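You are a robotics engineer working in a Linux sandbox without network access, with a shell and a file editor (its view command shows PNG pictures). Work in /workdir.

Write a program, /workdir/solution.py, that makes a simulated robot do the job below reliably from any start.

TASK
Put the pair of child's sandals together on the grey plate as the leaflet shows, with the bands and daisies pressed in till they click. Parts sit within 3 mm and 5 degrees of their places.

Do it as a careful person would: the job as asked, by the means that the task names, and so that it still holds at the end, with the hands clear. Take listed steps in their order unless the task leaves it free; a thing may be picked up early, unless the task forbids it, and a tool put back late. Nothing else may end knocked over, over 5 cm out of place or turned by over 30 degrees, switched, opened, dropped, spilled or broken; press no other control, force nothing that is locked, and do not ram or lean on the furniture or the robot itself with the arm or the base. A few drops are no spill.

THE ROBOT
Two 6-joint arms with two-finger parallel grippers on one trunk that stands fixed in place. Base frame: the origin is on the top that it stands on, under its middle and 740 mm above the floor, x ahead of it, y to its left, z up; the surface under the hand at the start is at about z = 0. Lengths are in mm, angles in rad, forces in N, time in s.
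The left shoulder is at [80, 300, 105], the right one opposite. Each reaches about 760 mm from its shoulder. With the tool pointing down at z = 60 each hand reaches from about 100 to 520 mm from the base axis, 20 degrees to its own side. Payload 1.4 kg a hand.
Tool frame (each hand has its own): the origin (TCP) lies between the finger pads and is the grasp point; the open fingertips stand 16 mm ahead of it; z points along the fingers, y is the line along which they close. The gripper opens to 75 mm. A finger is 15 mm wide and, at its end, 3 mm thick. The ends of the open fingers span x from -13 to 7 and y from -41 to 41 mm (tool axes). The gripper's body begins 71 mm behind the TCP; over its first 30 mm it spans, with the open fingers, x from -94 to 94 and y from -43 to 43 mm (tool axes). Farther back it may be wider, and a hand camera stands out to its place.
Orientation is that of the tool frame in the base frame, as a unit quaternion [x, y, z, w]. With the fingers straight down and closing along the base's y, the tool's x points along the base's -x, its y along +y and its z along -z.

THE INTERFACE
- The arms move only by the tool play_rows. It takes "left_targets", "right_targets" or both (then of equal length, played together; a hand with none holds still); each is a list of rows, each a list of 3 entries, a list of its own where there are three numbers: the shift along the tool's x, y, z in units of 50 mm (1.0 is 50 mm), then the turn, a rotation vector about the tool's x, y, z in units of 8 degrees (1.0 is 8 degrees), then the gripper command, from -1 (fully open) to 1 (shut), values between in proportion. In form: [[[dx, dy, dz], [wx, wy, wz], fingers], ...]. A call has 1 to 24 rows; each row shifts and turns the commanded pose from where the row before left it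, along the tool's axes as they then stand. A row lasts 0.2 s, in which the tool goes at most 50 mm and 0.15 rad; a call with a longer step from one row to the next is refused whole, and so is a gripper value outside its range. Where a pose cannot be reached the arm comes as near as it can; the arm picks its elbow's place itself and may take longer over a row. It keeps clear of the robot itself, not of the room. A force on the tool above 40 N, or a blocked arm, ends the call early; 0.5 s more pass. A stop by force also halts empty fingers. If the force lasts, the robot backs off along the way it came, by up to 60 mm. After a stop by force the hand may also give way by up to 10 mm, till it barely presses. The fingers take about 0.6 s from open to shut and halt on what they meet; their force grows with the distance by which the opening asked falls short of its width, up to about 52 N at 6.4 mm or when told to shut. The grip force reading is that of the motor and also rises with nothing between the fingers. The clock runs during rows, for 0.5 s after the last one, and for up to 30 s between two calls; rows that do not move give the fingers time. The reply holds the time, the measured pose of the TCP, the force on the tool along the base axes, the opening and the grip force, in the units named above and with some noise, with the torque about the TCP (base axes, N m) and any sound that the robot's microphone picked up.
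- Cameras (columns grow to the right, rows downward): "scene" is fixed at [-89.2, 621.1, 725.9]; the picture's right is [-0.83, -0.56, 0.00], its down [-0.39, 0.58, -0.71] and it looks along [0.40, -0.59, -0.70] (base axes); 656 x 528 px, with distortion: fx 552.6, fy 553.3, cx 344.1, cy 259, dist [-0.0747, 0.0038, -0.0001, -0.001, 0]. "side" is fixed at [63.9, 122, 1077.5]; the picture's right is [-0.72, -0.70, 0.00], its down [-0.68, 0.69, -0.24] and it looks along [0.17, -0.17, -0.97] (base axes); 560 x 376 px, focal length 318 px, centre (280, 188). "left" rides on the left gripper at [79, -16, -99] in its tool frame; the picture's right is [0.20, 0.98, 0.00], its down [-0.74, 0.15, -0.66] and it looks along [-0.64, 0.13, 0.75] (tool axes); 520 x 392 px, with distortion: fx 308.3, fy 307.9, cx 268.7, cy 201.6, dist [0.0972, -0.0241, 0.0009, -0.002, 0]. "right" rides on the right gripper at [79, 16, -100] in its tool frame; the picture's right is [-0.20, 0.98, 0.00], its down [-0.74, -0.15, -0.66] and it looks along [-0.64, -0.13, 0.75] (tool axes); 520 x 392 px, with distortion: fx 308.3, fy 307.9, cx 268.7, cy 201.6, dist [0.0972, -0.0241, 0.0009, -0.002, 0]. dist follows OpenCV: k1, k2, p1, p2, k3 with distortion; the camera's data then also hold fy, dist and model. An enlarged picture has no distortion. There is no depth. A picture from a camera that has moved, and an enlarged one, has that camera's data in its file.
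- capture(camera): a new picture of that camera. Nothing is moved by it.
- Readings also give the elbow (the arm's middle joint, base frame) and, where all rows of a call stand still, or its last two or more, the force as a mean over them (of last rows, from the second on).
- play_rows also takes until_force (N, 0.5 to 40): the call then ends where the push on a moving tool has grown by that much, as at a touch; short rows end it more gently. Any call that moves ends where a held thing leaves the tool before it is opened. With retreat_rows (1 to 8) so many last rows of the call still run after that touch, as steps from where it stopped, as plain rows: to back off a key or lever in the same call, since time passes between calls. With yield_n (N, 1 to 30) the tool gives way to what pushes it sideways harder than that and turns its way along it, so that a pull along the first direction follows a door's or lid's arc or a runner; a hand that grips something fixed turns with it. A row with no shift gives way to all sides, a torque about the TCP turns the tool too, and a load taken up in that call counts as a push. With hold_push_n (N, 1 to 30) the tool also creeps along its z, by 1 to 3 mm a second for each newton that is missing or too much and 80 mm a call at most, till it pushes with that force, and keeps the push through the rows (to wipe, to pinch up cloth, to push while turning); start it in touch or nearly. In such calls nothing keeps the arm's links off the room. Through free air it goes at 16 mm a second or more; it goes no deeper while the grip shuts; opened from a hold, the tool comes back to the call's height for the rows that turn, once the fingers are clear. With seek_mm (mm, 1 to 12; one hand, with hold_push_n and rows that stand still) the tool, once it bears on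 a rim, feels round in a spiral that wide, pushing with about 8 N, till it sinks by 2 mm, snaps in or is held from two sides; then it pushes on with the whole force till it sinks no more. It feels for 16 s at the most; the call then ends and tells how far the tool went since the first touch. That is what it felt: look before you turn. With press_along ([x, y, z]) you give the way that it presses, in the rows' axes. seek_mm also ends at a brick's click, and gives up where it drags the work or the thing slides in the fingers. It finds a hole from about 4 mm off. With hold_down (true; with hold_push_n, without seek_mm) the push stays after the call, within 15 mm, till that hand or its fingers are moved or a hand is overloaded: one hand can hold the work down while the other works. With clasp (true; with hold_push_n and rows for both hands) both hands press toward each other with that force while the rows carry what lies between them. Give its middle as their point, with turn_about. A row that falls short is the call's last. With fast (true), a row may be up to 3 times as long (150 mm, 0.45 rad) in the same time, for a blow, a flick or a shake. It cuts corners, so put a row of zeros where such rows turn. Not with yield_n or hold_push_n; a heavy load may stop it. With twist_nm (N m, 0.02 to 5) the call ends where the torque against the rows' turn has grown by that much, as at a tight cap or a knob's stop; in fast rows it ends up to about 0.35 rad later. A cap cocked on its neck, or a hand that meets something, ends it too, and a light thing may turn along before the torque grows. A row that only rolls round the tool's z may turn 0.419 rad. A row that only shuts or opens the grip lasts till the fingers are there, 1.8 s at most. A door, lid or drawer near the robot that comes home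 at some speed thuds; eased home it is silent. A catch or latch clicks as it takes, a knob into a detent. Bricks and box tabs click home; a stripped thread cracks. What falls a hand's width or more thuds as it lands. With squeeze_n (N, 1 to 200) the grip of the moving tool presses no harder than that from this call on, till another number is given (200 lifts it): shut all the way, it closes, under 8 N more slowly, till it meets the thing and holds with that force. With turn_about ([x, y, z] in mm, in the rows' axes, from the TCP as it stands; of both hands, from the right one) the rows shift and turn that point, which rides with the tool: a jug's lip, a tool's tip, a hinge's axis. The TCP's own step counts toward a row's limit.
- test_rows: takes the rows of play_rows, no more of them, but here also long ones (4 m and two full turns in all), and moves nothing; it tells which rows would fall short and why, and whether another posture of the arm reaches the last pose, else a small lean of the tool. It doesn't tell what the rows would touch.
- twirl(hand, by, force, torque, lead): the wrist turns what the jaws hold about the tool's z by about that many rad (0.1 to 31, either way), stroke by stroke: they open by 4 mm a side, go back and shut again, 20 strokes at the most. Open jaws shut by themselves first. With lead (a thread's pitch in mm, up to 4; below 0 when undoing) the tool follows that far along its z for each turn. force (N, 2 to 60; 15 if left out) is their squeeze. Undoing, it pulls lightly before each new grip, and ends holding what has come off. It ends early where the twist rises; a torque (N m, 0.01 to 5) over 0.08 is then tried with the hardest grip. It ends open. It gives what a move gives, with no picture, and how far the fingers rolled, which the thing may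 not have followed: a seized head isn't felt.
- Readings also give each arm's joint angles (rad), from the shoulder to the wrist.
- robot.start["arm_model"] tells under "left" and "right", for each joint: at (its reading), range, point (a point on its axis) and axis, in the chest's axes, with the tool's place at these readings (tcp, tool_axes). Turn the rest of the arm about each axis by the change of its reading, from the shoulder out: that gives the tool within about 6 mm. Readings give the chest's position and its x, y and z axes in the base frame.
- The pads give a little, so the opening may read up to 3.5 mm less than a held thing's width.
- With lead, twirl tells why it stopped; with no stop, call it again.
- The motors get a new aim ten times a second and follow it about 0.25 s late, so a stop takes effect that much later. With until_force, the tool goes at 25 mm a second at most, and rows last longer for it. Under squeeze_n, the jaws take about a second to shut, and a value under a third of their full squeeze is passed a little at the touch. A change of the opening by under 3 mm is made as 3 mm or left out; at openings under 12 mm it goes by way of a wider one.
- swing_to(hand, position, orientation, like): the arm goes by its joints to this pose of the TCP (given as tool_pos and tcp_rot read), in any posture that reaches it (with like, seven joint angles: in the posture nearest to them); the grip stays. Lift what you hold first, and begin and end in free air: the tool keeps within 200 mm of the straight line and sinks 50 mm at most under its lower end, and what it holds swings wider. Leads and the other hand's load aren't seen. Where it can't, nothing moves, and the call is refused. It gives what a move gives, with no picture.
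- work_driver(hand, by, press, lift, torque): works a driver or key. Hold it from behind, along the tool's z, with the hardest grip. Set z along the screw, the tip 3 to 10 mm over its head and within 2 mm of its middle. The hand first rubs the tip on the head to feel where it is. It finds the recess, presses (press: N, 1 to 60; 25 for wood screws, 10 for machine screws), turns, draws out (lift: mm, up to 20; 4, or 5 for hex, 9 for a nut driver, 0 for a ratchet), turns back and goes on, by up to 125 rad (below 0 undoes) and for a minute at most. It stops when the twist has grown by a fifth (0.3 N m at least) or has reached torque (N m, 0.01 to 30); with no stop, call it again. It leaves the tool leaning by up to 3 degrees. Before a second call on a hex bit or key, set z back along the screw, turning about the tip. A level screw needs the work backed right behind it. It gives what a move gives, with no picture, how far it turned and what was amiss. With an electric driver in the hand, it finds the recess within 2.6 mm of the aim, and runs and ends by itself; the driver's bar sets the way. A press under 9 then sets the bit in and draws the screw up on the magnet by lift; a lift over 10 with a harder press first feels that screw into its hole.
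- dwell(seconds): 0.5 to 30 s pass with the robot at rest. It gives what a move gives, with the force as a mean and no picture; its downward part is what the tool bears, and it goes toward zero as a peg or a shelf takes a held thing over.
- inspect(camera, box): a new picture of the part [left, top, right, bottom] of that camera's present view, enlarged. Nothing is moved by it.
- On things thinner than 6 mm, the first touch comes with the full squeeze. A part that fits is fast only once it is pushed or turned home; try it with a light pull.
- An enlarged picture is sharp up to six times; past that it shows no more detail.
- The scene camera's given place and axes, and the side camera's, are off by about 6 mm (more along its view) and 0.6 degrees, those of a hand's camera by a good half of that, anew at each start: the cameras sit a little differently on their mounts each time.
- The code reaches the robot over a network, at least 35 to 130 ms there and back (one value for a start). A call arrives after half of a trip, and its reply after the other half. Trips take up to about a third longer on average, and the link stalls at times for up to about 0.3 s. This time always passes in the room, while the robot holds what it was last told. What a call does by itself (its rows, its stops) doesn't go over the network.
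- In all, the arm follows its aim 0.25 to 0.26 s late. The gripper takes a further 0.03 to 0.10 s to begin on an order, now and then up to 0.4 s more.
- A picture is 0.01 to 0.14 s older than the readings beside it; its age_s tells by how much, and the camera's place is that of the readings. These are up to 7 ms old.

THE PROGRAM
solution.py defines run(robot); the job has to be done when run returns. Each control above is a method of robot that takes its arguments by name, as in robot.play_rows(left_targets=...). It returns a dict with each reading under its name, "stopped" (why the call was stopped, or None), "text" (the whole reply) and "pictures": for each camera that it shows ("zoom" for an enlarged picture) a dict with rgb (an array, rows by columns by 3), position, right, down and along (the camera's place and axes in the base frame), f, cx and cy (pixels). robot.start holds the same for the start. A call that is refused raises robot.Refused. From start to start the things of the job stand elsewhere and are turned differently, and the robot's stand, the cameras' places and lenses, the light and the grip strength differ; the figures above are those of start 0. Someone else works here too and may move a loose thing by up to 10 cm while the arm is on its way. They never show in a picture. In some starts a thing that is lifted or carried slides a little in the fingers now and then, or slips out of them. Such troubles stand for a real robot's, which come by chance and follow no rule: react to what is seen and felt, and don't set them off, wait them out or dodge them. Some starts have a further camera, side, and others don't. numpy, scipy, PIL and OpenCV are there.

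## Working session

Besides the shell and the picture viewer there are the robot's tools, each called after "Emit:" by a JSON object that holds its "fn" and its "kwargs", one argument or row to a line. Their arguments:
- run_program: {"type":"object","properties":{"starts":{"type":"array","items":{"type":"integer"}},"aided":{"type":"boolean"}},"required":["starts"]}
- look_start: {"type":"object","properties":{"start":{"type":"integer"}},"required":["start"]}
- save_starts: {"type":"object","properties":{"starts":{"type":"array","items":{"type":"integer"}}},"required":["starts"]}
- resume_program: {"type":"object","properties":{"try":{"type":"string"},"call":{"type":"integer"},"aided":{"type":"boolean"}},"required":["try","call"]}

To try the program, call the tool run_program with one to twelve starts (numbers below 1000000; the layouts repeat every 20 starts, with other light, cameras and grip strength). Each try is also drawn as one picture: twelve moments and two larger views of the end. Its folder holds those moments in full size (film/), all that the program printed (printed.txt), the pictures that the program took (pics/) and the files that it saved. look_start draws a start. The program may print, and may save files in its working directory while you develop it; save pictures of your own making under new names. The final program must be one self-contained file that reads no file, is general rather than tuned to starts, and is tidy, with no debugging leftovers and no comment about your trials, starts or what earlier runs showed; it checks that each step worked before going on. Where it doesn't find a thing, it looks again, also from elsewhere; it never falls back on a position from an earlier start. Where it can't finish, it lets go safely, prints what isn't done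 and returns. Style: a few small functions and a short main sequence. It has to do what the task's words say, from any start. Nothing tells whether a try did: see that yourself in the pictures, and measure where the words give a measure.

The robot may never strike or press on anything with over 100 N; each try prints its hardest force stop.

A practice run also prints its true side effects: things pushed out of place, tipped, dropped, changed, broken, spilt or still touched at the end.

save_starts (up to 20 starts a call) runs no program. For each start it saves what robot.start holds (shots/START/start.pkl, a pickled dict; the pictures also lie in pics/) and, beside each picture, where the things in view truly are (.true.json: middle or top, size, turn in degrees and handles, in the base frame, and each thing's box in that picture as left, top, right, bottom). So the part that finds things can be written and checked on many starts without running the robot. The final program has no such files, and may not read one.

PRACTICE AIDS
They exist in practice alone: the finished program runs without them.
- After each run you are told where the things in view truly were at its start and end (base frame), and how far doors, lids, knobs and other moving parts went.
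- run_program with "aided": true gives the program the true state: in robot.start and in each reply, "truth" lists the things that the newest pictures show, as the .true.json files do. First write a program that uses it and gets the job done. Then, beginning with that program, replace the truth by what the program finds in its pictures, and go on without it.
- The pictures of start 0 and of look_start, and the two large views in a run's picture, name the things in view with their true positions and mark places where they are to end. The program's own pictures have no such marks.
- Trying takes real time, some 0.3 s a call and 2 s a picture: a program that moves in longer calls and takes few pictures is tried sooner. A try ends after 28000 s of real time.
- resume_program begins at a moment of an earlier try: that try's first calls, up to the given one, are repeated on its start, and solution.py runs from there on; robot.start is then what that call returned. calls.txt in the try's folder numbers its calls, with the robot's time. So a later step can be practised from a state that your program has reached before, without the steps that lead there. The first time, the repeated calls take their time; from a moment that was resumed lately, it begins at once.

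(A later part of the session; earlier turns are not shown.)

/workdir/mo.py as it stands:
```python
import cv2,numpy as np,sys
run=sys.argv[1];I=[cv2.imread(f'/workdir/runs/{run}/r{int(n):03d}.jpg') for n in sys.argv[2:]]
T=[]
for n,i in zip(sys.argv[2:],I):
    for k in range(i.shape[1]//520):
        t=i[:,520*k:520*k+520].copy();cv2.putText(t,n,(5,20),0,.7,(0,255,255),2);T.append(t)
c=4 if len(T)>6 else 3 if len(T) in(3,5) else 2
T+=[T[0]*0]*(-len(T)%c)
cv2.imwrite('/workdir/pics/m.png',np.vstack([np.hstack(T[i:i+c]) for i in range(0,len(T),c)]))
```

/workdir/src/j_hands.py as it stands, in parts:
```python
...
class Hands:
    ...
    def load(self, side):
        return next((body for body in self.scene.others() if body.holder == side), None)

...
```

```bash
cd /workdir; head -120 runs/025_start0/printed.txt | cut -c1-200
```

```text
== checkpoint 61 (0, 'tread', 'left') t=79
[62] pick tread left left [-46.    2.    0.7] 55.7 tilt 3.0 at [275.  99.  12.  -0.  -3.  23.]
[67]  refine 1 tread 0.98/113 [-0.6, 0.1, -0.2, -0.2, 0.2, 0.0]
[70]  refine 2 tread 0.99/133 [-0.4, -1.0, -0.0, 0.1, -0.0, -0.2]
[71] closed in [-0.46 -0.35 -1.29 -0.18  0.03  0.85] None
[73] grip left width 51.3 for 55.7 force 9.8
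[76]  refine 3 tread 0.95/82 [2.8, -0.1, 2.0, -0.1, -0.9, -1.0]
[81]  refine 4 tread 0.79/214 [-0.0, 0.1, 0.2, -0.3, 0.5, 0.2] | plate 0.91/308 [-1.5, -0.7, -0.2, -0.1, 0.0, -0.2]
[81]    miss [ 3.5  2.3 32.9 -0.3 -0.2  1.1] 5.6
[85]  refine 5 tread 0.75/203 [-0.1, 0.1, -0.2, -0.0, 0.1, 0.0] | plate 0.91/250 [0.0, -0.3, 0.1, -0.0, -0.0, 0.0]
[85]    miss [ 1.7  0.4 18.4 -0.3 -0.   0.3] 2.1
[89]  refine 6 tread 0.92/248 [0.1, -0.2, 0.3, -0.3, -0.0, 0.0] | plate 0.89/237 [0.4, 0.1, 0.0, 0.0, -0.1, 0.1]
[89]    miss [ 0.7 -1.6 11.1 -0.6 -0.1 -0.1] 1.9
[93]  refine 7 tread 0.74/202 [-0.0, -0.6, 0.4, -0.7, -0.0, 0.0] | plate 0.92/242 [-0.0, 0.4, 0.1, 0.1, 0.0, 0.1]
[93]    miss [ 0.1 -1.7 11.9 -1.  -0.   0. ] 1.7
[97]  refine 8 tread 0.92/246 [0.2, 0.1, -0.1, 0.4, 0.1, 0.0] | plate 0.85/223 [0.1, -0.5, -0.2, -0.1, -0.0, -0.0]
[97]    miss [ 0.1 -0.  11.   0.8 -0.1  0.2] 0.7
[98] in stopped in row 8  None
[98]    miss [-0.1 -0.   0.9 -0.1  0.2  0.1] 0.2
[101]  refine 9 tread 0.63/169 [-0.2, 0.4, 0.5, -0.3, 0.0, 0.1] | plate 0.92/168 [-0.4, 0.5, -0.0, -0.1, 0.1, -0.1]
[101]    miss [-0.2 -1.2  2.  -0.4  0.1  0.1] 1.4
[106]  refine 10 tread 0.59/203 [-0.1, -0.0, -0.7, -0.1, 0.4, 0.4] | plate 0.90/165 [-0.6, 0.1, 0.7, 0.2, -0.2, -0.1]
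[106]    miss [ 0.1 -1.3  0.5 -0.7  0.7  0.6] 2.4
== checkpoint 104 (1, 'tread', 'right') t=138
[106] pick tread right right [-34.   -3.2   0.7] 55.7 tilt 0.0 at [ 282. -165.   15.    0.   -0.  142.]
[111]  refine 11 tread 0.94/107 [0.1, -1.0, -0.0, -0.0, -0.3, 0.2]
[114]  refine 12 tread 0.97/94 [0.2, -0.1, 0.0, -0.1, 0.0, -0.1]
[115] closed in [-1.4  -1.4  -0.71 -0.51  0.91 -0.03] None
[117] grip right width 50.4 for 55.7 force 10.4
[120]  refine 13 tread 0.74/45 [-0.5, 0.6, 1.0, 0.7, -0.9, -0.0]
[127]  refine 14 tread 0.73/178 [0.5, 0.1, 1.1, 1.9, 0.2, -0.3] | plate 0.86/125 [1.0, 0.8, -0.3, -0.1, 0.1, 0.2]
[127]    miss [-3.  -4.  31.6  1.2  0.2  0.3] 5.7
[131]  refine 15 tread 0.74/162 [0.1, 0.2, 0.4, 0.2, 0.0, -0.1] | plate 0.99/98 [-0.3, -0.1, -0.3, -0.1, -0.0, -0.1]
[131]    miss [ 2.2  1.7 20.7  0.4 -0.5  0.4] 3.4
[135]  refine 16 tread 0.78/170 [-0.2, 0.4, -0.0, 0.1, 0.0, 0.0] | plate 0.98/102 [0.4, -0.3, -0.0, -0.0, 0.0, -0.1]
[135]    miss [-0.4  1.3 11.6 -0.   0.   0.1] 1.5
[139]  refine 17 tread 0.77/170 [-0.5, 0.3, -0.2, -0.2, 0.1, 0.0] | plate 0.99/111 [0.5, -0.2, 0.4, 0.0, -0.0, -0.1]
[139]    miss [-2.4  0.   9.9 -0.3  0.2  0.1] 2.5
[143]  refine 18 tread 0.78/174 [-0.0, -0.0, -0.2, -0.1, -0.0, -0.0] | plate 0.98/107 [-0.2, 0.3, 0.1, -0.0, 0.0, -0.0]
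[143]    miss [-1.3 -1.2 10.  -0.3  0.2 -0.2] 2.0
[145] in stopped in row 8  None
[145]    miss [-1.1  0.1  1.1  0.2  0.4 -0.1] 1.2
[148]  refine 19 tread 0.83/176 [0.8, -0.1, -0.1, -0.0, 0.0, -0.2] | plate 0.72/94 [0.0, 0.9, -0.3, -0.2, -0.1, 0.1]
[148]    miss [-0.6 -1.1  0.9  0.4  0.5 -0.3] 1.8
[152]  refine 20 tread 0.75/171 [0.1, 0.0, -0.1, 0.1, 0.0, 0.0] | plate 0.99/111 [0.3, -0.6, 0.4, 0.1, -0.1, -0.0]
[152]    miss [-1.3 -0.6 23.4  0.5  0.6 -0.1] 1.6
[156]  refine 21 tread 0.76/169 [0.1, 0.0, 0.2, 0.1, 0.1, -0.0] | plate 0.98/105 [0.1, 0.5, -0.2, 0.1, -0.0, 0.1]
[156]    miss [-1.  -0.5 18.3  0.1  0.2  0.1] 1.3
[160]  refine 22 tread 0.76/169 [0.2, 0.2, 0.2, 0.2, -0.0, 0.0] | plate 1.00/107 [-0.4, -0.4, -0.2, 0.0, 0.0, 0.0]
[160]    miss [-0.6 -0.1 11.6  0.2  0.2  0.1] 0.7
[161] in stopped in row 8  None
[161]    miss [-2.7 -0.9  1.1  0.   0.5  0.2] 3.1
[164]  refine 23 tread 0.83/183 [0.3, 0.0, 0.0, 0.1, 0.1, -0.1] | plate 0.92/88 [0.5, -0.1, -0.2, 0.2, 0.1, -0.2]
[164]    miss [-2.7 -0.8  1.4 -0.1  0.4  0.2] 3.1
[168]  refine 24 tread 0.73/166 [0.3, -0.1, -0.4, -0.1, 0.0, -0.0] | plate 1.00/112 [-0.1, 0.0, 0.5, -0.1, -0.0, 0.0]
[168]    miss [-1.6 -0.1 22.5  0.1  0.3  0.3] 1.8
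[172]  refine 25 tread 0.77/171 [-0.4, 0.4, 0.3, 0.1, 0.1, 0.0] | plate 0.98/105 [0.1, -0.0, -0.1, 0.1, -0.1, 0.0]
[172]    miss [ 0.2 -2.4 17.2 -0.8 -0.1 -0.1] 2.6
[176]  refine 26 tread 0.77/167 [0.4, -0.2, 0.1, -0.1, -0.1, -0.0] | plate 0.98/102 [-0.2, 0.7, -0.2, 0.0, 0.0, 0.1]
[176]    miss [ 1.1 -1.7 12.  -0.6 -0.4 -0. ] 2.1
[180]  refine 27 tread 0.76/167 [0.0, 0.2, -0.0, -0.1, -0.0, 0.1] | plate 0.99/105 [0.2, -0.3, -0.1, 0.0, 0.0, -0.0]
[180]    miss [ 0.7 -0.2 11.1 -0.3 -0.1 -0. ] 0.7
[181] in stopped in row 8  None
[181]    miss [-0.5  0.2  1.9 -0.3  0.2  0.2] 0.9
[184]  refine 28 tread 0.84/178 [0.4, -0.2, -0.3, -0.2, 0.0, -0.1] | plate 0.88/103 [0.5, 0.2, -0.1, -0.0, 0.1, -0.1]
[184]    miss [-0.1 -0.1  1.6 -0.5  0.3  0.1] 0.3
[189]  refine 29 tread 0.77/215 [0.0, -0.3, -1.9, 0.3, -0.3, 0.0] | plate 1.00/64 [0.1, -0.2, 0.2, 0.0, 0.1, 0.0]
[189]    miss [-0.3 -0.2 -0.5 -0.1 -0.   0.1] 0.5
== checkpoint 187 (2, 'cork', 'left') t=209
[189] pick cork left left [-34.    3.2   3. ] 55.7 tilt 0.0 at [298. 244.  16.  -0.  -0.   5.]
[193] way left 2
[195]  refine 30 cork 1.00/96 [-0.8, 0.6, 0.4, 0.3, 0.1, 0.1]
[198]  refine 31 cork 1.00/96 [0.1, 0.4, -0.8, -0.0, 0.1, 0.2]
[199] closed in [-0.54  2.19 -0.83  0.16  0.36  0.42] None
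[201] grip left width 56.8 for 55.7 force 12.0
[204]  refine 32 cork 0.75/48 [1.9, -0.0, 1.6, -0.5, -0.6, -0.2]
[210]  refine 33 cork 0.50/64 [0.5, 0.3, 0.3, 0.1, -0.0, 0.1] | plate 0.59/23 [0.4, 0.1, -0.1, 0.2, -0.3, 0.1] | tread 0.33/73 
[210]  refine 34 cork 0.90/144 [0.6, -2.0, 0.7, -5.4, 0.9, -0.3] | plate 0.43/18 [1.1, 0.4, 2.1, 0.0, -0.4, 0.4] | tread 0.29/62 
[210]    miss [-2.1 -0.3 40.6  0.4  0.3 -0.8] 3.0
[214]  refine 35 cork 0.82/144 [-0.8, -1.1, 0.6, -0.7, 0.1, -0.2] | plate 0.48/16 [-0.0, -1.2, 0.0, -0.0, -0.2, 1.1] | tread 0.45/74 
[214]    miss [ 0.9 -0.6 27.7 -0.5  0.6 -1.5] 3.5
[218]  refine 36 cork 0.82/144 [1.1, 0.7, -0.5, -0.0, 0.0, 0.3] | plate 0.54/13 [0.8, -0.2, 0.3, -0.0, 0.0, 0.3] | tread 0.49/67 
[218]    miss [ 2.2  1.1 21.3  0.2 -0.1  0.2] 2.7
[222]  refine 37 cork 0.82/144 [0.5, 0.2, 0.1, 0.0, -0.1, 0.1] | plate 0.46/11 [-0.2, 0.0, -0.1, -0.0, 0.1, 0.1] | tread 0.48/66 
[222]    miss [ 0.8  1.4 18.8  0.3  0.   0.3] 2.1
[226]  refine 38 cork 0.82/144 [0.1, 0.0, -0.4, 0.0, -0.1, -0.1] | plate 0.41/11 [0.4, 0.5, 0.3, -0.0, 0.0, 0.2] | tread 0.41/54 
[226]    miss [-0.3  0.3 18.7  0.3 -0.1 -0.2] 0.8
[227] in stopped in row 11 None
[227]    miss [-2.3  1.3  2.1  0.2  0.7 -0.8] 3.7
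[230]  refine 39 cork 0.89/128 [-0.3, 0.8, 5.6, 1.6, -6.7, 1.8] | plate 0.48/14 [0.2, -0.5, 0.1, -0.1, -0.1, -0.3] | tread 0.62/45 
[230]    miss [-2.5  2.1  8.2  1.6 -6.   1.2] 6.2
[234]  refine 40 cork 0.70/112 [0.1, -0.0, -0.4, -0.1, 0.0, 0.1] | plate 0.39/11 [-0.7, 0.8, 0.2, -0.1, -0.0, -0.2] | tread 0.33/65 
[234]    miss [-2.4  2.2 32.4  1.8 -5.8  1.5] 6.3
[238]  refine 41 cork 0.80/128 [0.0, -0.4, 0.0, -0.2, -0.1, -0.0] | plate 0.26/8 [-0.5, 0.2, -0.6, -0.0, -0.2, -0.8] | tread 0.33/57 
[238]    miss [-0.1 -0.2 29.3  0.1  0.1  0.9] 1.8
[242]  refine 42 cork 0.89/128 [-0.2, 0.1, 0.9, 0.9, -2.1, 0.4] | plate 0.52/15 [-0.2, -0.7, 0.4, -0.0, -0.0, 0.2] | tread 0.32/44 
[242]    miss [-1.2  2.2 23.2  1.  -1.8 -0.2] 2.8
[246]  refine 43 cork 0.89/128 [0.2, 0.3, 0.8, 0.7, -2.2, 0.5] | plate 0.45/15 [0.8, 0.4, 0.0, 0.0, 0.1, -0.0] | tread 0.32/45 
[246]    miss [-2.2  1.2 23.3  0.6 -1.7  0.3] 3.2
[250]  refine 44 cork 1.00/144 [-0.5, -0.8, -0.4, -0.1, 0.3, -0.0] | plate 0.39/14 [-0.7, -0.5, 0.5, -0.1, 0.1, -0.1] | tread 0.22/30 
[250]    miss [-1.  -0.8 21.2 -0.6  0.5 -0.6] 2.2
[252] in stopped in row 6  None
[252]    miss [-1.5 -2.4 16.8 -0.7  0.5 -0.5] 3.7
[255]  refine 45 cork 1.00/128 [0.9, 0.7, 0.5, 0.5, -1.7, 0.3] | plate 0.52/16 [-1.5, -2.5, 0.7, -0.1, 0.2, -1.0] | tread 0.17/22 
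[255]    miss [ 0.1  0.7 16.6 -0.1 -1.3  0.8] 2.2
[259]  refine 46 cork 0.88/112 [-0.2, -0.7, -0.6, -0.1, 0.5, -0.1] | plate 0.28/13 [-2.0, -2.8, 0.7, -0.1, 0.1, -2.3] | tread 0.74/142 
[259]    miss [ 0.5  2.8 31.2  0.1 -1.   3.2] 8.6
[263]  refine 47 cork 0.89/128 [0.5, 0.2, -0.1, -0.0, -0.0, 0.0] | plate 0.33/7 [-1.1, -1.9, 0.4, -0.2, -0.0, -0.6] | tread 0.83/139 
[263]    miss [ 1.5  2.8 28.2  0.4 -0.1  1.1] 5.0
[267]  refine 48 cork 1.00/144 [-0.2, -0.2, 0.1, -0.0, 0.0, -0.1] | plate 0.19/5 [-0.0, 0.3, 0.5, -0.1, 0.0, 0.2] | tread 0.69/94 
[267]    miss [ 0.4  0.9 21.1  0.3 -0.2 -0.3] 1.5
[271]  refine 49 cork 1.00/144 [0.3, 0.1, 0.2, -0.1, 0.0, 0.1] | plate 0.24/6 [0.1, -0.6, -0.1, -0.2, 0.0, -0.1] | tread 0.66/89 
[271]    miss [-0.   1.1 19.9  0.5  0.  -0.1] 1.2
[275]  refine 50 cork 0.78/112 [-0.2, -0.3, -0.4, 0.2, 0.1, 0.0] | plate 0.22/6 [0.3, 0.2, 0.7, -0.1, -0.0, 0.0] | tread 0.63/86 
[275]    miss [-0.7  1.2 19.4  0.6  0.2  0. ] 1.4
[277] in stopped in row 13 None
[277]    miss [-2.5 -1.  -4.  -0.9  0.6 -1.4] 4.6
[280]  refine 51 cork 0.62/80 [0.7, 0.0, 1.1, 0.2, -2.0, -0.0] | plate 0.32/11 [0.8, 1.7, -0.1, 0.1, -0.0, 1.1] | tread 0.00/0 
[280]    miss [-1.7 -2.7 -2.9 -0.6 -1.3 -2.5] 7.7
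[285]  refine 52 cork 0.71/160 [0.2, 0.5, 0.8, -0.4, 0.1, -0.0] | plate 0.17/12 [2.3, 0.9, -0.9, 0.0, -0.2, -0.2] | tread 0.14/6 
```

```bash
cd /workdir; python mo.py 025_start0 10 29 33 38
```

```text
(no output)
```

View /workdir/pics/m.png

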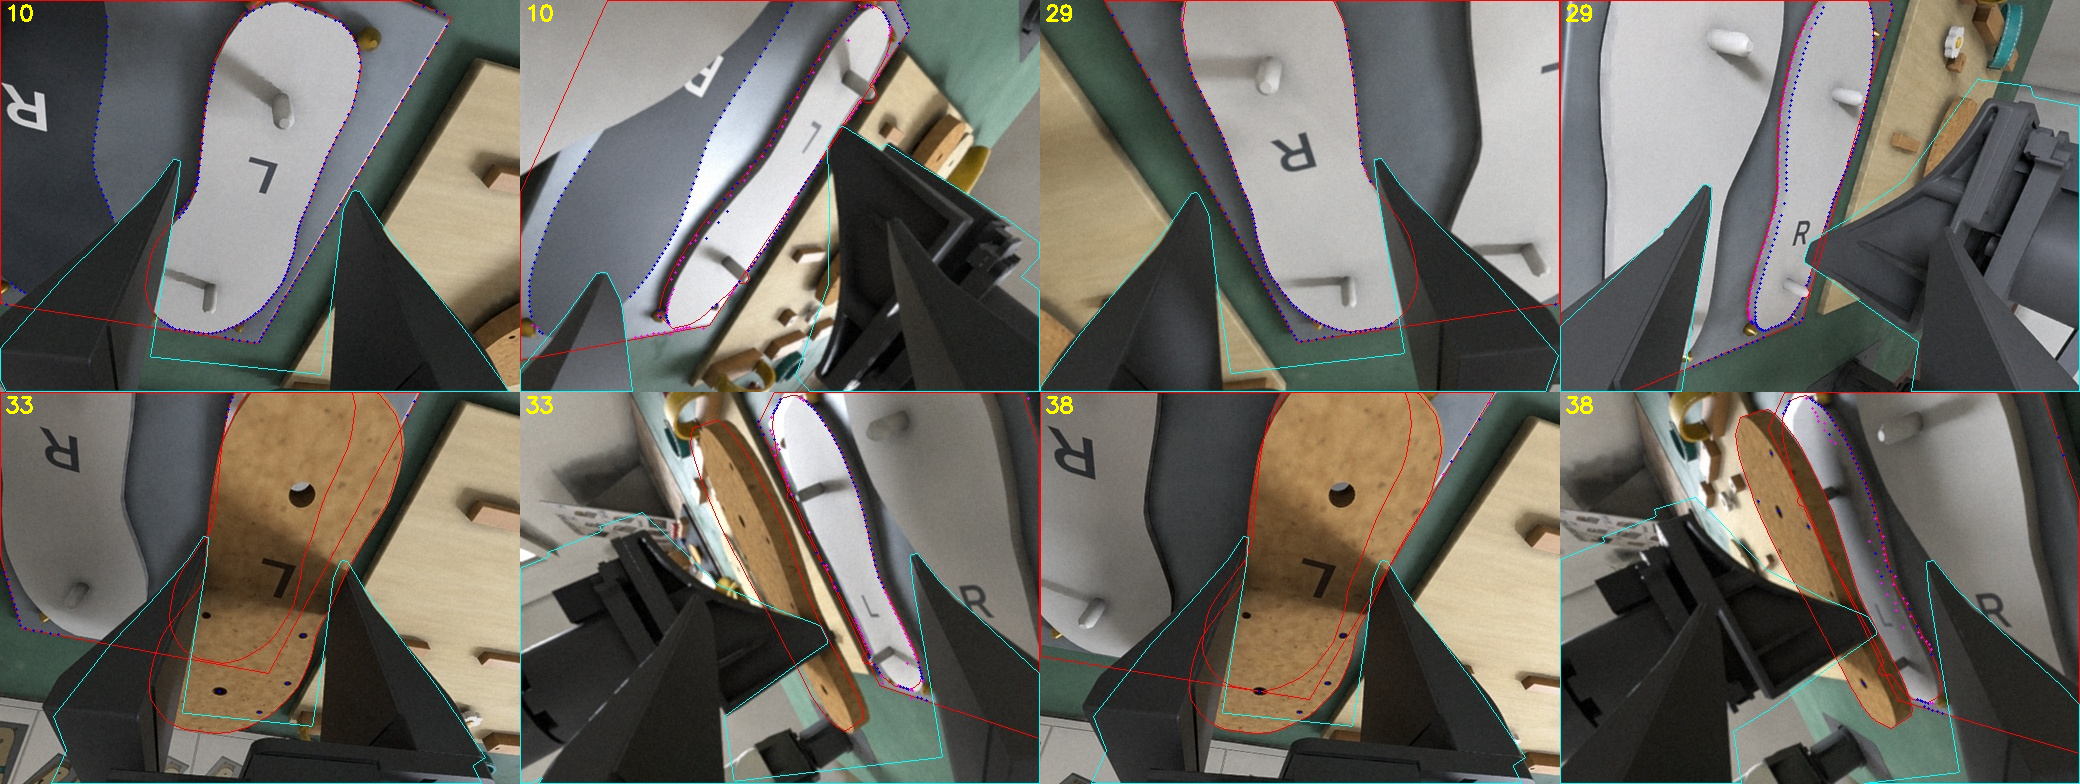

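```bash
cd /workdir; df -h . /tmp | cat; du -sh runs; ls shots/0 shots/0/pics | head -30; python -c "
import json;d=json.load(open('shots/0/pics/000_left.true.json'));print(json.dumps(d)[:1500])"; grep -n "truth" dev/v2.py | head
```

```text
Filesystem      Size  Used Avail Use% Mounted on
/dev/vda        252G  3.7G   78G   5% /
/dev/vda        252G  3.7G   78G   5% /
1.5G	runs
shots/0:
pics
start.pkl

shots/0/pics:
000_left.json
000_left.png
000_left.true.json
000_right.json
000_right.png
000_right.true.json
000_scene.json
000_scene.png
000_scene.true.json
000_side.json
000_side.png
000_side.true.json
{"time_s": 0.0, "things": [{"name": "sandal assembly plate", "centre": [310.0, -40.0, 8.0], "size": [200.0, 236.0, 16.0], "yaw": -90.0, "tilt": 0, "foot_top_z": [0.0, 16.0]}, {"name": "left sandal tread", "centre": [277.0, 95.0, 25.0], "size": [210.0, 80.0, 25.0], "yaw": 23.0, "tilt": 3, "foot_top_z": [7.0, 43.0]}, {"name": "left cork platform", "centre": [301.0, 240.0, 23.0], "size": [210.0, 80.0, 14.0], "yaw": 5.0, "tilt": 0, "foot_top_z": [16.0, 30.0], "box": [124, -4, 273, 82]}, {"name": "left footbed", "centre": [293.0, 340.0, 19.0], "size": [210.0, 80.0, 5.0], "yaw": 5.0, "tilt": 0, "foot_top_z": [16.0, 21.0], "box": [308, -5, 467, 100]}, {"name": "right sandal tread", "centre": [285.0, -170.0, 29.0], "size": [210.0, 80.0, 25.0], "yaw": 142.0, "tilt": 0, "foot_top_z": [16.0, 41.0]}, {"name": "right cork platform", "centre": [303.0, -322.0, 23.0], "size": [210.0, 80.0, 14.0], "yaw": 0.0, "tilt": 0, "foot_top_z": [16.0, 30.0]}, {"name": "right footbed", "centre": [303.0, -422.0, 19.0], "size": [210.0, 80.0, 5.0], "yaw": 0.0, "tilt": 0, "foot_top_z": [16.0, 21.0]}, {"name": "instep band", "centre": [553.0, 379.0, 8.0], "size": [16.0, 60.0, 60.0], "yaw": -93.0, "tilt":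 90, "foot_top_z": [0.0, 16.0], "box": [285, 210, 347, 257]}, {"name": "middle band", "centre": [487.0, 151.0, 32.0], "size": [16.0, 74.0, 44.0], "yaw": 5.0, "tilt": 0, "foot_top_z": [10.0, 55.0], "box": [-9, 129, 117, 183]}, {"name": "left toe band", "centre": [585.0, 272.0, 8.0], "size": [24.0, 67.0, 42.0], 
4:def truths(st):
34:        tr=truths(st);out=[]
```

```bash
cd /workdir; python - <<'E'
import cv2,numpy as np
I=[cv2.imread(f'runs/025_start0/r{n:03d}.jpg')[:,520:] for n in (10,33,38,48)]
I=[cv2.resize(i,None,fx=2,fy=2,interpolation=cv2.INTER_CUBIC) for i in I]
cv2.imwrite('pics/m.png',np.vstack([np.hstack(I[:2]),np.hstack(I[2:])]))
E
ls runs/025_start0/pics | head -60 | tail -20
```

```text
043_right.json
043_right.png
045_right.json
045_right.png
048_right.json
048_right.png
050_right.json
050_right.png
053_right.json
053_right.png
055_right.json
055_right.png
058_right.json
058_right.png
060_right.json
060_right.png
062_zoom.json
062_zoom.png
065_zoom.json
065_zoom.png
```

View /workdir/pics/m.png

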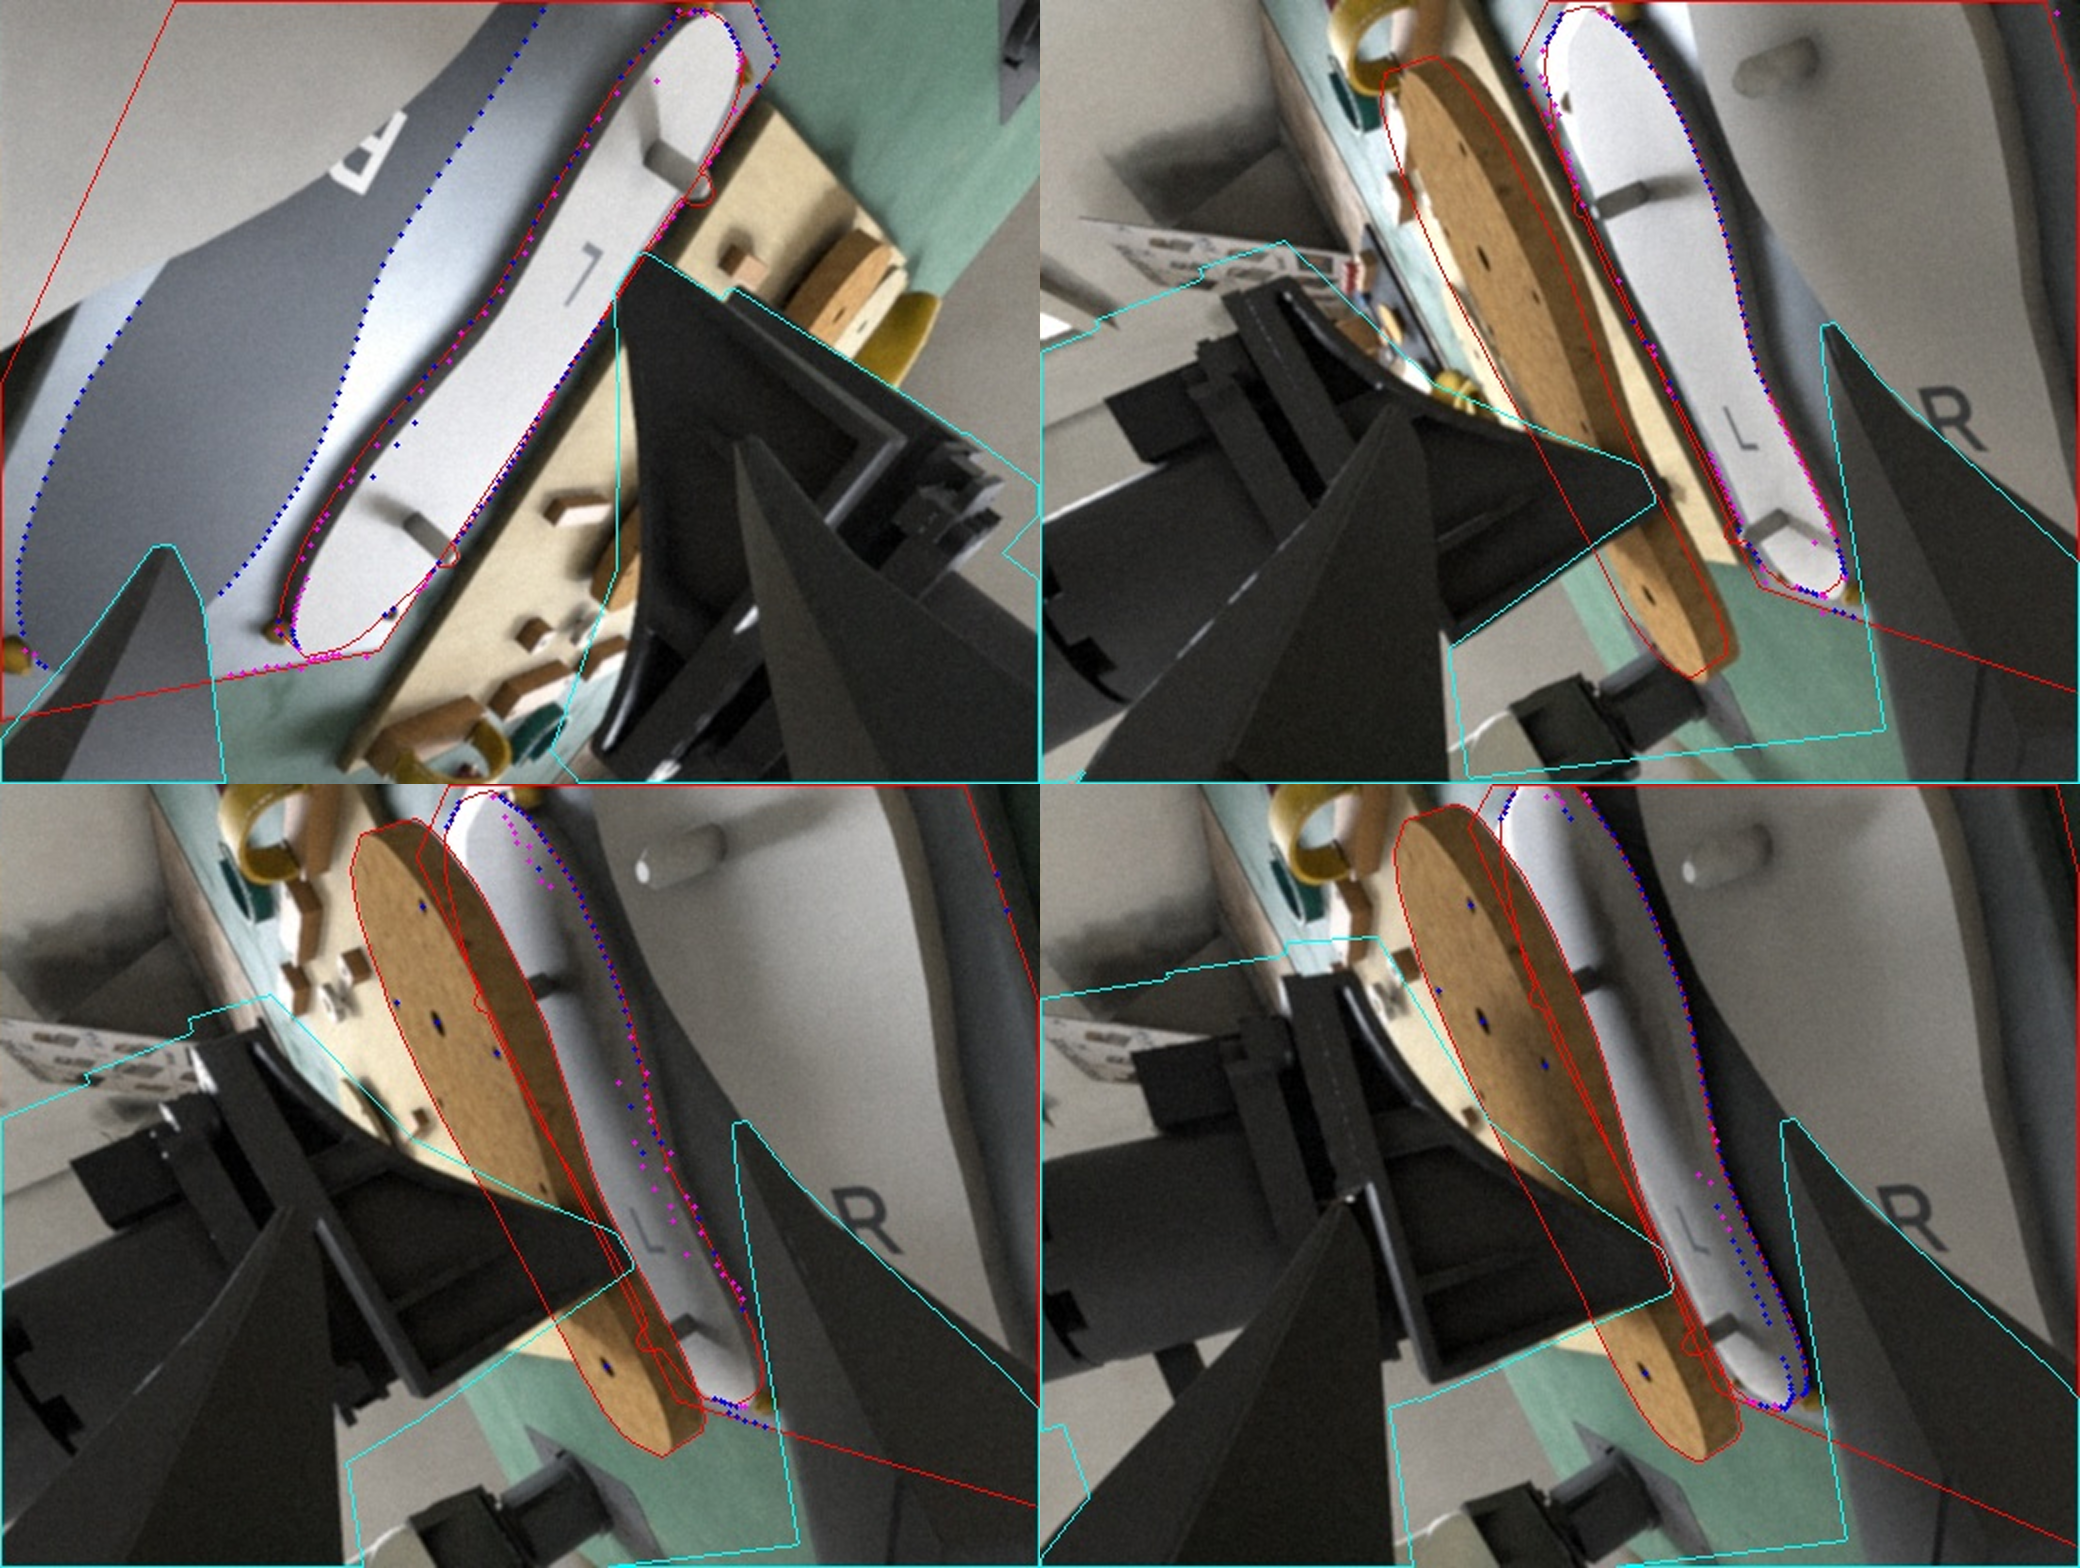

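```bash
cd /workdir; tail -n 30 dev/e4.py dev/e5.py dev/e6.py dev/w1.py dev/w2.py dev/w3.py; ls runs; head -c 1500 runs/025_start0/calls.txt
```

```text
==> dev/e4.py <==
SURVEY=[[-0.8,-0.42,2.04,1.34,1.01,1.71],[-0.63,0.34,1.2,1.4,1.02,1.88],[-0.14,-0.57,2.05,1.37,0.88,1.8],[0.27,-0.14,1.67,1.24,0.94,1.86],
[0.11,0.1,1.19,1.41,1.03,0.69],[0.6,0.6,0.95,1.45,1.5,1.8],[0.75,0.1,1.6,1.4,1.57,0.4],[1.25,0.1,1.48,1.38,2.27,-1.63],[0.97,-0.18,1.85,1.37,2.47,-1.76],[-0.07,0.15,1.29,1.16,2.19,-1.44],[0.2,-0.26,1.98,1.37,2.25,-1.65],[0,-0.2,1.9,1.3,1.57,0]]
def run(robot):
    e=Ex(robot)
    for h in SIDE: e.jmove(h,forward(h,np.array(SURVEY[-1])),g=1,still=0)
    for h in SIDE:
        for q in SURVEY:
            e.jmove(h,forward(h,np.array(q)),still=1); e.shot(h,tag='survey')
            if e.r['stopped'] or abs(e.err(h)).max()>6: print(q,e.r['stopped'],e.err(h))
    e.shot('left',[180,90,360,226],tag='tip');e.shot('right',[180,90,360,226],tag='tip')
    for h in SIDE:
        e.play(h,[e.cmd[h]]*4,g=-1);e.shot(h,[130,60,390,256],tag='open')
    e.log.append(dict(tag='start',start={k:v for k,v in robot.start.items()}))
    e.save()

==> dev/e5.py <==
def run(robot):
    rig=fetch('/workdir/runs/020_start0/cp251.pkl',robot).rig;rig.read(robot.start);h='right';rig.fingers[h]=1
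    def show(tag): r=rig.reply;print(tag,r[h+'_tool_pos'],r[h+'_ft_force'],r.get('heard'),r['stopped'])
    show('start')
    for i in range(12):
        T=rig.tool(h);rig.play(h,np.array([T,shift(z=-1)@T]));show(i)
    for i in range(2):
        T=rig.tool(h);rig.play(h,np.array([T,shift(z=6)@T]));show('up')
    for f in (10,24):
        T=rig.tool(h);rig.play(h,np.array([shift(z=-1.5*i)@T for i in range(20)]),until_force=f);show('until')
        rig.stay(h);show('stay')

==> dev/e6.py <==
def run(robot):
    rig=Rig(robot);L=[];rng=np.random.default_rng(1)
    for h,C in (('left',pose(300,40,150,-30,10)),('right',pose(380,-120,140,70,20))):
        rig.read(robot.swing_to(hand=h,position=list(C[:3,3]),orientation=list(Rotation.from_matrix(C[:3,:3]).as_quat())))
        q0=q=inverse(h,C)
        def log(tag): L.append((h,tag,q.copy(),angles_read(rig.reply,h),rig.reply['clock']))
        log('swing');rig.stay(h,3);log('stay')
        for i in range(26):
            d=rng.choice([0,4,8,12,20],6)*1e-3*np.where(rng.random(6)<.5+(q0-q)*4,1,-1)
            if i%3: d=abs(d)*np.sign(last+1e-9)
            last=d
            ends=links(h,np.array([q,q+d]))[-1];way=between(*ends,rows_needed(ends,.8))
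            rig.play(h,np.array([ends[0],*way,ends[1]]));q=q+d;log('move')
            rig.stay(h);log('stay')
        rig.swing(h,[REST])
    pickle.dump(L,open('L.pkl','wb'))

==> dev/w1.py <==
from lib import *
import copy
def scaled(shape,f):
    s=copy.copy(shape);k=np.array([1,f,1]);s.corners=shape.corners*k;s.rims=[(c,np.concatenate([r[:,:1]*k,r[:,1:]],1)) for c,r in shape.rims];s.holes=shape.holes*np.r_[k,1];return s
hands,V=fetch('/workdir/runs/018_start0/v.pkl');body=hands.scene.bodies['tread','left'];T=body.pose.T;ims=[]
for v in V:
    res=[]
    for f in np.arange(.82,1.05,.01):
        b=Body('tread','left',scaled(body.shape,f),T,spread((3,3,.1),(.2,.2,3)))
        S=track([(v,b,v.clear())],[b.pose],(8,6,4,2,1.5));res.append((np.minimum(abs(S[0].misses()),1).sum()+S[0].expected-len(S[0].uv),f,S,b))
    c,f,S,b=min(res,key=lambda r:r[0]);print(v.postures['left'].opening,round(f,2),round(c),S[0].expected,round(v.postures['left'].opening/55.7,3),werr(b.pose.T,T));T=b.pose.T
    ims.append(overlay(v,[b],S,2)[:,200:850])
save('m',tile([ims[0],ims[2],ims[-1]],3))

==> dev/w2.py <==
from lib import *
np.set_printoptions(linewidth=200)
D=np.array([1,4,2,7,8.5,7.5])*1e-3
R=[]
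for f in sorted(glob.glob('/workdir/runs/022_start*/L.pkl')):
    L=pickle.load(open(f,'rb'))
    for h in ('left','right'):
        X=[l for l in L if l[0]==h][1::2];C=np.array([l[2] for l in X]);M=np.array([l[3] for l in X])
        tip=lambda q:(links(h,q)[-1]@shift(z=45))[:,:3,3]
        P=[M[0]]
        for c in C[1:]: P.append(np.clip(P[-1],c-D,c+D))
        P=np.array(P);P2=np.r_[M[:1],np.clip(M[:-1],C[1:]-D,C[1:]+D)];P3=np.r_[M[:1],M[:-1]+C[1:]-C[:-1]];P4=P+np.r_[M[:1]*0,(M-P)[:-1]]
        print(h,'open',(tip(M)-tip(C)).std(0),'play',(tip(M)-tip(P)).std(0),'playM',(tip(M)-tip(P2)).std(0),'integ',(tip(M)-tip(P3)).std(0),'play+int',(tip(M)-tip(P4)).std(0))
        R.append((h,C,M,P))
for h in SIDE:
    E=np.array([(M-P)*1e3 for s,C,M,P in R if s==h]);print(h,'residual rms',E.std((0,1)),'common',E.mean(0).std(0),'between',(E-E.mean(0)).std((0,1)))
    print(np.corrcoef(E.reshape(-1,6).T))
    C=[C for s,C,M,P in R if s==h][0]
    for j in (2,): 
        o=np.argsort(C[:,j]);print(np.c_[C[o,j]*1e3,np.r_[0,np.diff(C[:,j])][o]*1e3,E[:,o,j].T].round().astype(int).T)

==> dev/w3.py <==
from lib import *
np.set_printoptions(linewidth=200)
D=np.array([1,4,2,7,8.5,7.5])*1e-3
for run,step in (('021_start3',4),('022_start3',.8)):
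    L=pickle.load(open(f'/workdir/runs/{run}/L.pkl','rb'))
    for h in SIDE:
        X=[l for l in L if l[0]==h][1::2];C0=np.array([l[2] for l in X]);M=np.array([l[3] for l in X])
        for dec in (9,3,2):
            T=links(h,C0[0])[-1];C=[C0[0]]
            for a,b in zip(C0,C0[1:]):
                ends=links(h,np.array([a,b]))[-1];P=np.array([ends[0],*between(*ends,rows_needed(ends,step))])
                for m in inv(P[:-1])@P[1:]:
                    u=np.r_[[50]*3,[8*DEGREE]*3];T=T@nudge(np.round(six(m)/u,dec)*u)
                C.append(inverse(h,T))
            C=np.array(C);P=[M[0]]
            for c in C[1:]: P.append(np.clip(P[-1],c-D,c+D))
            print(run,h,dec,((M-np.array(P))*1e3).std(0))
            if dec==9 and h=='left' and step<1:
                for p,m,c,c0 in zip(P[1:],M[1:],C[1:],C): print('    ',werr(links(h,c)[-1],links(h,c0)[-1]),werr(links(h,m)[-1],links(h,p)[-1]))
002_start1
003_start6
004_start6
005_start6
006_start6
007_start6
008_start0
008_start11
008_start13
008_start15
008_start18
008_start19
008_start3
008_start8
009_start0
010_start0
011_start0
011_start1
011_start10
011_start12
011_start14
011_start16
011_start17
011_start2
011_start4
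011_start5
011_start7
011_start9
012_start0
013_start0
014_start0
015_start0
016_start0
017_start0
018_start0
019_start0
020_start0
021_start0
021_start3
021_start7
022_start3
023_start0
024_start0
025_start0
1 2.4 s play_rows
2 3.9 s play_rows
3 8.5 s play_rows
4 8.6 s capture
5 10.4 s play_rows
6 10.4 s capture
7 13.0 s play_rows
8 13.1 s capture
9 14.7 s play_rows
10 14.7 s capture
11 17.3 s play_rows
12 17.4 s capture
13 19.8 s play_rows
14 19.8 s capture
15 23.0 s play_rows
16 23.1 s capture
17 27.7 s play_rows
18 27.8 s capture
19 29.5 s play_rows
20 29.6 s capture
21 32.6 s play_rows
22 32.6 s capture
23 34.6 s play_rows
24 34.7 s capture
25 38.5 s play_rows
26 38.5 s capture
27 43.1 s play_rows
28 43.2 s capture
29 45.1 s play_rows
30 45.2 s capture
31 47.7 s play_rows
32 47.8 s capture
33 49.5 s play_rows
34 49.6 s capture
35 51.9 s play_rows
36 52.0 s capture
37 54.4 s play_rows
38 54.5 s capture
39 57.6 s play_rows
40 57.7 s capture
41 62.3 s play_rows
42 62.3 s capture
43 63.9 s play_rows
44 64.0 s capture
45 67.0 s play_rows
46 67.0 s capture
47 69.0 s play_rows
48 69.1 s capture
49 72.9 s play_rows
50 72.9 s capture
51 73.9 s play_rows
52 74.0 s inspect
53 75.0 s play_rows
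54 75.0 s inspect
55 76.0 s play_rows
56 76.1 s inspect
57 77.0 s play_rows
58 77.1 s inspect
59 78.1 s play_rows
60 78.2 s inspect
61 79.1 s play_rows
62 79.2 s inspect
63 101.9 s play_rows
64 102.8 s play_rows
65 104.9 s play_rows
66 105.7 s play_rows
67 105.8 s inspect
68 107.5 s play_rows
69 108.2 s play_rows
70 108.3 s inspect
71 110.0 s play_rows
72 111.7 s play_rows
73 112.5 s play_rows
74 114.1 s play_rows
75 114.8 s play_rows
76 114.9 s inspect
77 116.5 s play_rows
78 120.6 s play_rows
79 
```

```bash
cd /workdir/dev; python w2.py | head -30; sed -i 's/022_start\*/021_start*/' w2.py;  python w2.py | head -8; python w3.py | head -50
```

```text
left open [1.65 1.23 1.16] play [1.15 1.16 1.15] playM [1.03 0.77 1.01] integ [1.35 1.17 1.32] play+int [1.4  1.04 1.26]
right open [2.49 2.03 1.12] play [1.25 0.94 1.13] playM [1.14 0.97 0.86] integ [1.61 1.34 1.21] play+int [1.02 0.78 1.2 ]
left residual rms [2.24 3.65 6.98 5.22 2.98 2.96] common [2.24 3.65 6.98 5.22 2.98 2.96] between [0. 0. 0. 0. 0. 0.]
[[ 1.   -0.38  0.51 -0.37  0.3   0.48]
 [-0.38  1.   -0.75  0.4  -0.54 -0.2 ]
 [ 0.51 -0.75  1.   -0.65  0.34  0.22]
 [-0.37  0.4  -0.65  1.   -0.05 -0.06]
 [ 0.3  -0.54  0.34 -0.05  1.    0.49]
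 [ 0.48 -0.2   0.22 -0.06  0.49  1.  ]]
[[1276 1296 1304 1308 1312 1316 1320 1320 1320 1324 1324 1328 1328 1328 1332 1332 1336 1340 1340 1340 1344 1344 1348 1352 1352 1360 1364]
 [ -20  -20  -20    4    4    4    0    0   -8  -20  -12    8    0  -12   12    8  -12  -12    8   12    4  -20  -12   20   12    8   20]
 [  -7  -12   -9  -13  -13  -10    0  -22  -16  -15  -14  -17  -15  -26    3    2  -12   -9   -3  -17  -12   -9  -17   -1   -3   -5   -6]]
right residual rms [2.56 3.29 4.66 3.73 2.57 4.49] common [2.56 3.29 4.66 3.73 2.57 4.49] between [0. 0. 0. 0. 0. 0.]
[[ 1.   -0.44  0.26 -0.01  0.07  0.58]
 [-0.44  1.   -0.53  0.29 -0.21 -0.1 ]
 [ 0.26 -0.53  1.   -0.57  0.33 -0.  ]
 [-0.01  0.29 -0.57  1.   -0.31  0.05]
 [ 0.07 -0.21  0.33 -0.31  1.    0.01]
 [ 0.58 -0.1  -0.    0.05  0.01  1.  ]]
[[1380 1384 1388 1400 1400 1400 1408 1420 1428 1448 1456 1476 1476 1480 1480 1484 1488 1492 1492 1492 1492 1496 1500 1504 1508 1508 1512]
 [ -20    4    4  -20   12    0    8   -8  -20   -8  -20    0   -8    0    4   -4  -20    0   12    0   -4   -8    8   -8    8    0   20]
 [   0   -3   14    3    5    5   -3   -3    6   11    3    0    4    0    0   10    7    2    7   -1    9    3   10   -2    9    5    7]]
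left open [1.77 1.6  1.09] play [0.63 0.63 0.61] playM [0.58 0.59 0.55] integ [1.42 1.24 1.31] play+int [1.   0.82 0.86]
right open [1.95 1.59 1.13] play [0.76 0.71 0.73] playM [0.6  0.7  0.68] integ [1.48 1.32 0.99] play+int [0.81 0.89 0.8 ]
left open [1.54 1.54 0.95] play [0.92 0.7  0.92] playM [0.69 0.68 0.77] integ [1.45 1.28 1.3 ] play+int [0.92 0.94 1.05]
right open [2.33 1.45 1.42] play [0.83 0.79 0.88] playM [0.85 0.82 0.87] integ [1.96 1.41 1.35] play+int [1.19 1.03 0.95]
left open [1.53 1.57 0.9 ] play [0.64 0.6  0.68] playM [0.59 0.6  0.66] integ [1.31 0.95 1.22] play+int [0.85 0.82 0.8 ]
right open [2.02 1.5  1.47] play [0.85 0.58 0.77] playM [0.81 0.61 0.83] integ [1.93 1.35 1.53] play+int [1.16 0.69 1.13]
left residual rms [1.72 2.29 3.81 2.94 2.24 2.67] common [0.83 1.5  2.8  2.08 1.43 1.53] between [1.51 1.73 2.58 2.08 1.72 2.2 ]
[[ 1.    0.05 -0.01  0.09  0.43  0.5 ]
021_start3 left 9 [2.16 2.43 4.74 3.21 2.31 3.01]
021_start3 left 3 [2.1  2.37 4.74 3.18 2.33 3.02]
021_start3 left 2 [2.34 4.47 8.4  4.82 2.68 4.33]
021_start3 right 9 [1.75 3.21 3.35 2.6  1.92 2.35]
021_start3 right 3 [1.79 3.47 3.45 2.52 2.   2.47]
021_start3 right 2 [5.08 5.14 8.84 5.16 2.96 3.86]
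022_start3 left 9 [2.24 3.65 6.98 5.22 2.98 2.96]
     [ 3.97 -0.05 -5.69  0.   -0.    0.46] [ 0.22  0.25 -0.9   0.05  0.02 -0.07]
     [ 1.33  2.94 -5.04  1.04 -0.46  0.64] [ 0.46  0.12 -1.57  0.15  0.26 -0.11]
     [-5.87 -4.86 -3.34  0.23  0.36 -0.47] [ 0.86 -1.22 -1.61  0.18  0.03  0.03]
     [ 7.02  3.18  1.63 -0.31 -0.22 -0.02] [ 4.42 -1.32  1.01 -0.29 -0.35  0.02]
     [ 0.27 -0.47  3.05 -0.88  0.62 -0.18] [ 0.68 -2.52 -0.21 -0.11  0.08 -0.01]
     [ 0.56 -0.51  0.39 -0.53  0.91 -0.4 ] [ 0.15 -1.09  0.96  0.07  0.16 -0.05]
     [ 0.75  3.42 -2.    0.63  0.06 -0.87] [-1.61  1.37 -2.3   0.58  0.63 -0.16]
     [-0.96  7.9  -5.78  2.45  0.81  0.15] [ 0.11 -0.32 -0.09  0.1  -0.02 -0.26]
     [-0.84  5.14 -9.17  1.98  1.3  -0.18] [-0.02  0.35  0.94  0.14 -0.14 -0.31]
     [ 3.11  3.32  1.73  0.95 -0.64  0.54] [ 1.7  -0.3   0.65 -0.18  0.03 -0.05]
     [ 2.93 -1.24 -1.22  0.3  -0.32  0.26] [ 1.66 -0.44  1.56  0.05  0.52 -0.01]
     [-0.82  0.33 -1.84  0.59  0.65  0.46] [ 2.37 -0.18  1.    0.02 -0.01 -0.1 ]
     [-2.61 -3.54  6.45 -0.99 -0.98 -0.46] [ 2.03  0.04  2.88 -0.07  0.07  0.07]
     [ 1.45 -0.05  0.54 -0.22 -0.81  0.49] [ 0.99 -1.26  1.3  -0.08  0.15 -0.05]
     [ 1.54  0.1  -0.06  0.13 -0.49  0.27] [ 1.65 -0.93  0.78 -0.13  0.15 -0.17]
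     [ 2.26  3.44  0.99 -0.32 -0.49  1.84] [ 1.81 -1.43  1.28 -0.01 -0.13 -0.26]
     [ 8.3   6.16  1.64  0.15 -1.45  1.5 ] [ 1.29 -0.97  0.75 -0.07  0.03 -0.34]
     [ 1.17  8.5   2.    0.71 -0.79  1.5 ] [ 0.99 -1.46 -0.42 -0.26  0.15 -0.47]
     [ 0.13 -2.37  0.88 -0.27  0.64 -0.53] [ 0.26 -1.74  0.67 -0.25  0.15 -0.59]
     [-4.83 -7.56  3.49 -0.62  0.3  -1.45] [ 1.44 -0.44 -0.17 -0.06  0.52 -0.26]
     [-1.27 -5.23  0.79 -0.46  0.47 -0.76] [ 1.55 -0.89 -1.02 -0.06  0.27 -0.3 ]
     [-0.02 -5.46  2.76 -1.72 -0.66  0.36] [ 2.33 -2.11 -0.75 -0.3   0.18 -0.32]
     [-3.04 -3.48 -1.02 -0.08  0.01 -0.24] [ 1.05 -2.02 -0.38 -0.2   0.31 -0.32]
     [ 1.9  -1.34 -2.37  0.28 -0.64  0.1 ] [ 0.86 -2.06 -1.12 -0.1   0.27 -0.19]
     [ 0.2  -5.99  4.88 -1.1  -0.62  0.18] [ 1.58 -3.28 -0.65 -0.33  0.03 -0.31]
     [-1.58 -6.61  0.81 -0.48  0.17 -0.76] [ 1.43 -2.31  0.53 -0.53 -0.12 -0.03]
022_start3 left 3 [2.26 4.24 8.4  5.67 2.47 3.32]
022_start3 left 2 [ 5.04 11.61 22.13  9.64  8.13 11.62]
022_start3 right 9 [2.56 3.29 4.66 3.73 2.57 4.49]
022_start3 right 3 [3.44 3.32 4.89 3.91 2.74 4.98]
022_start3 right 2 [ 6.37 28.09 30.72 16.55  7.96 14.72]
```

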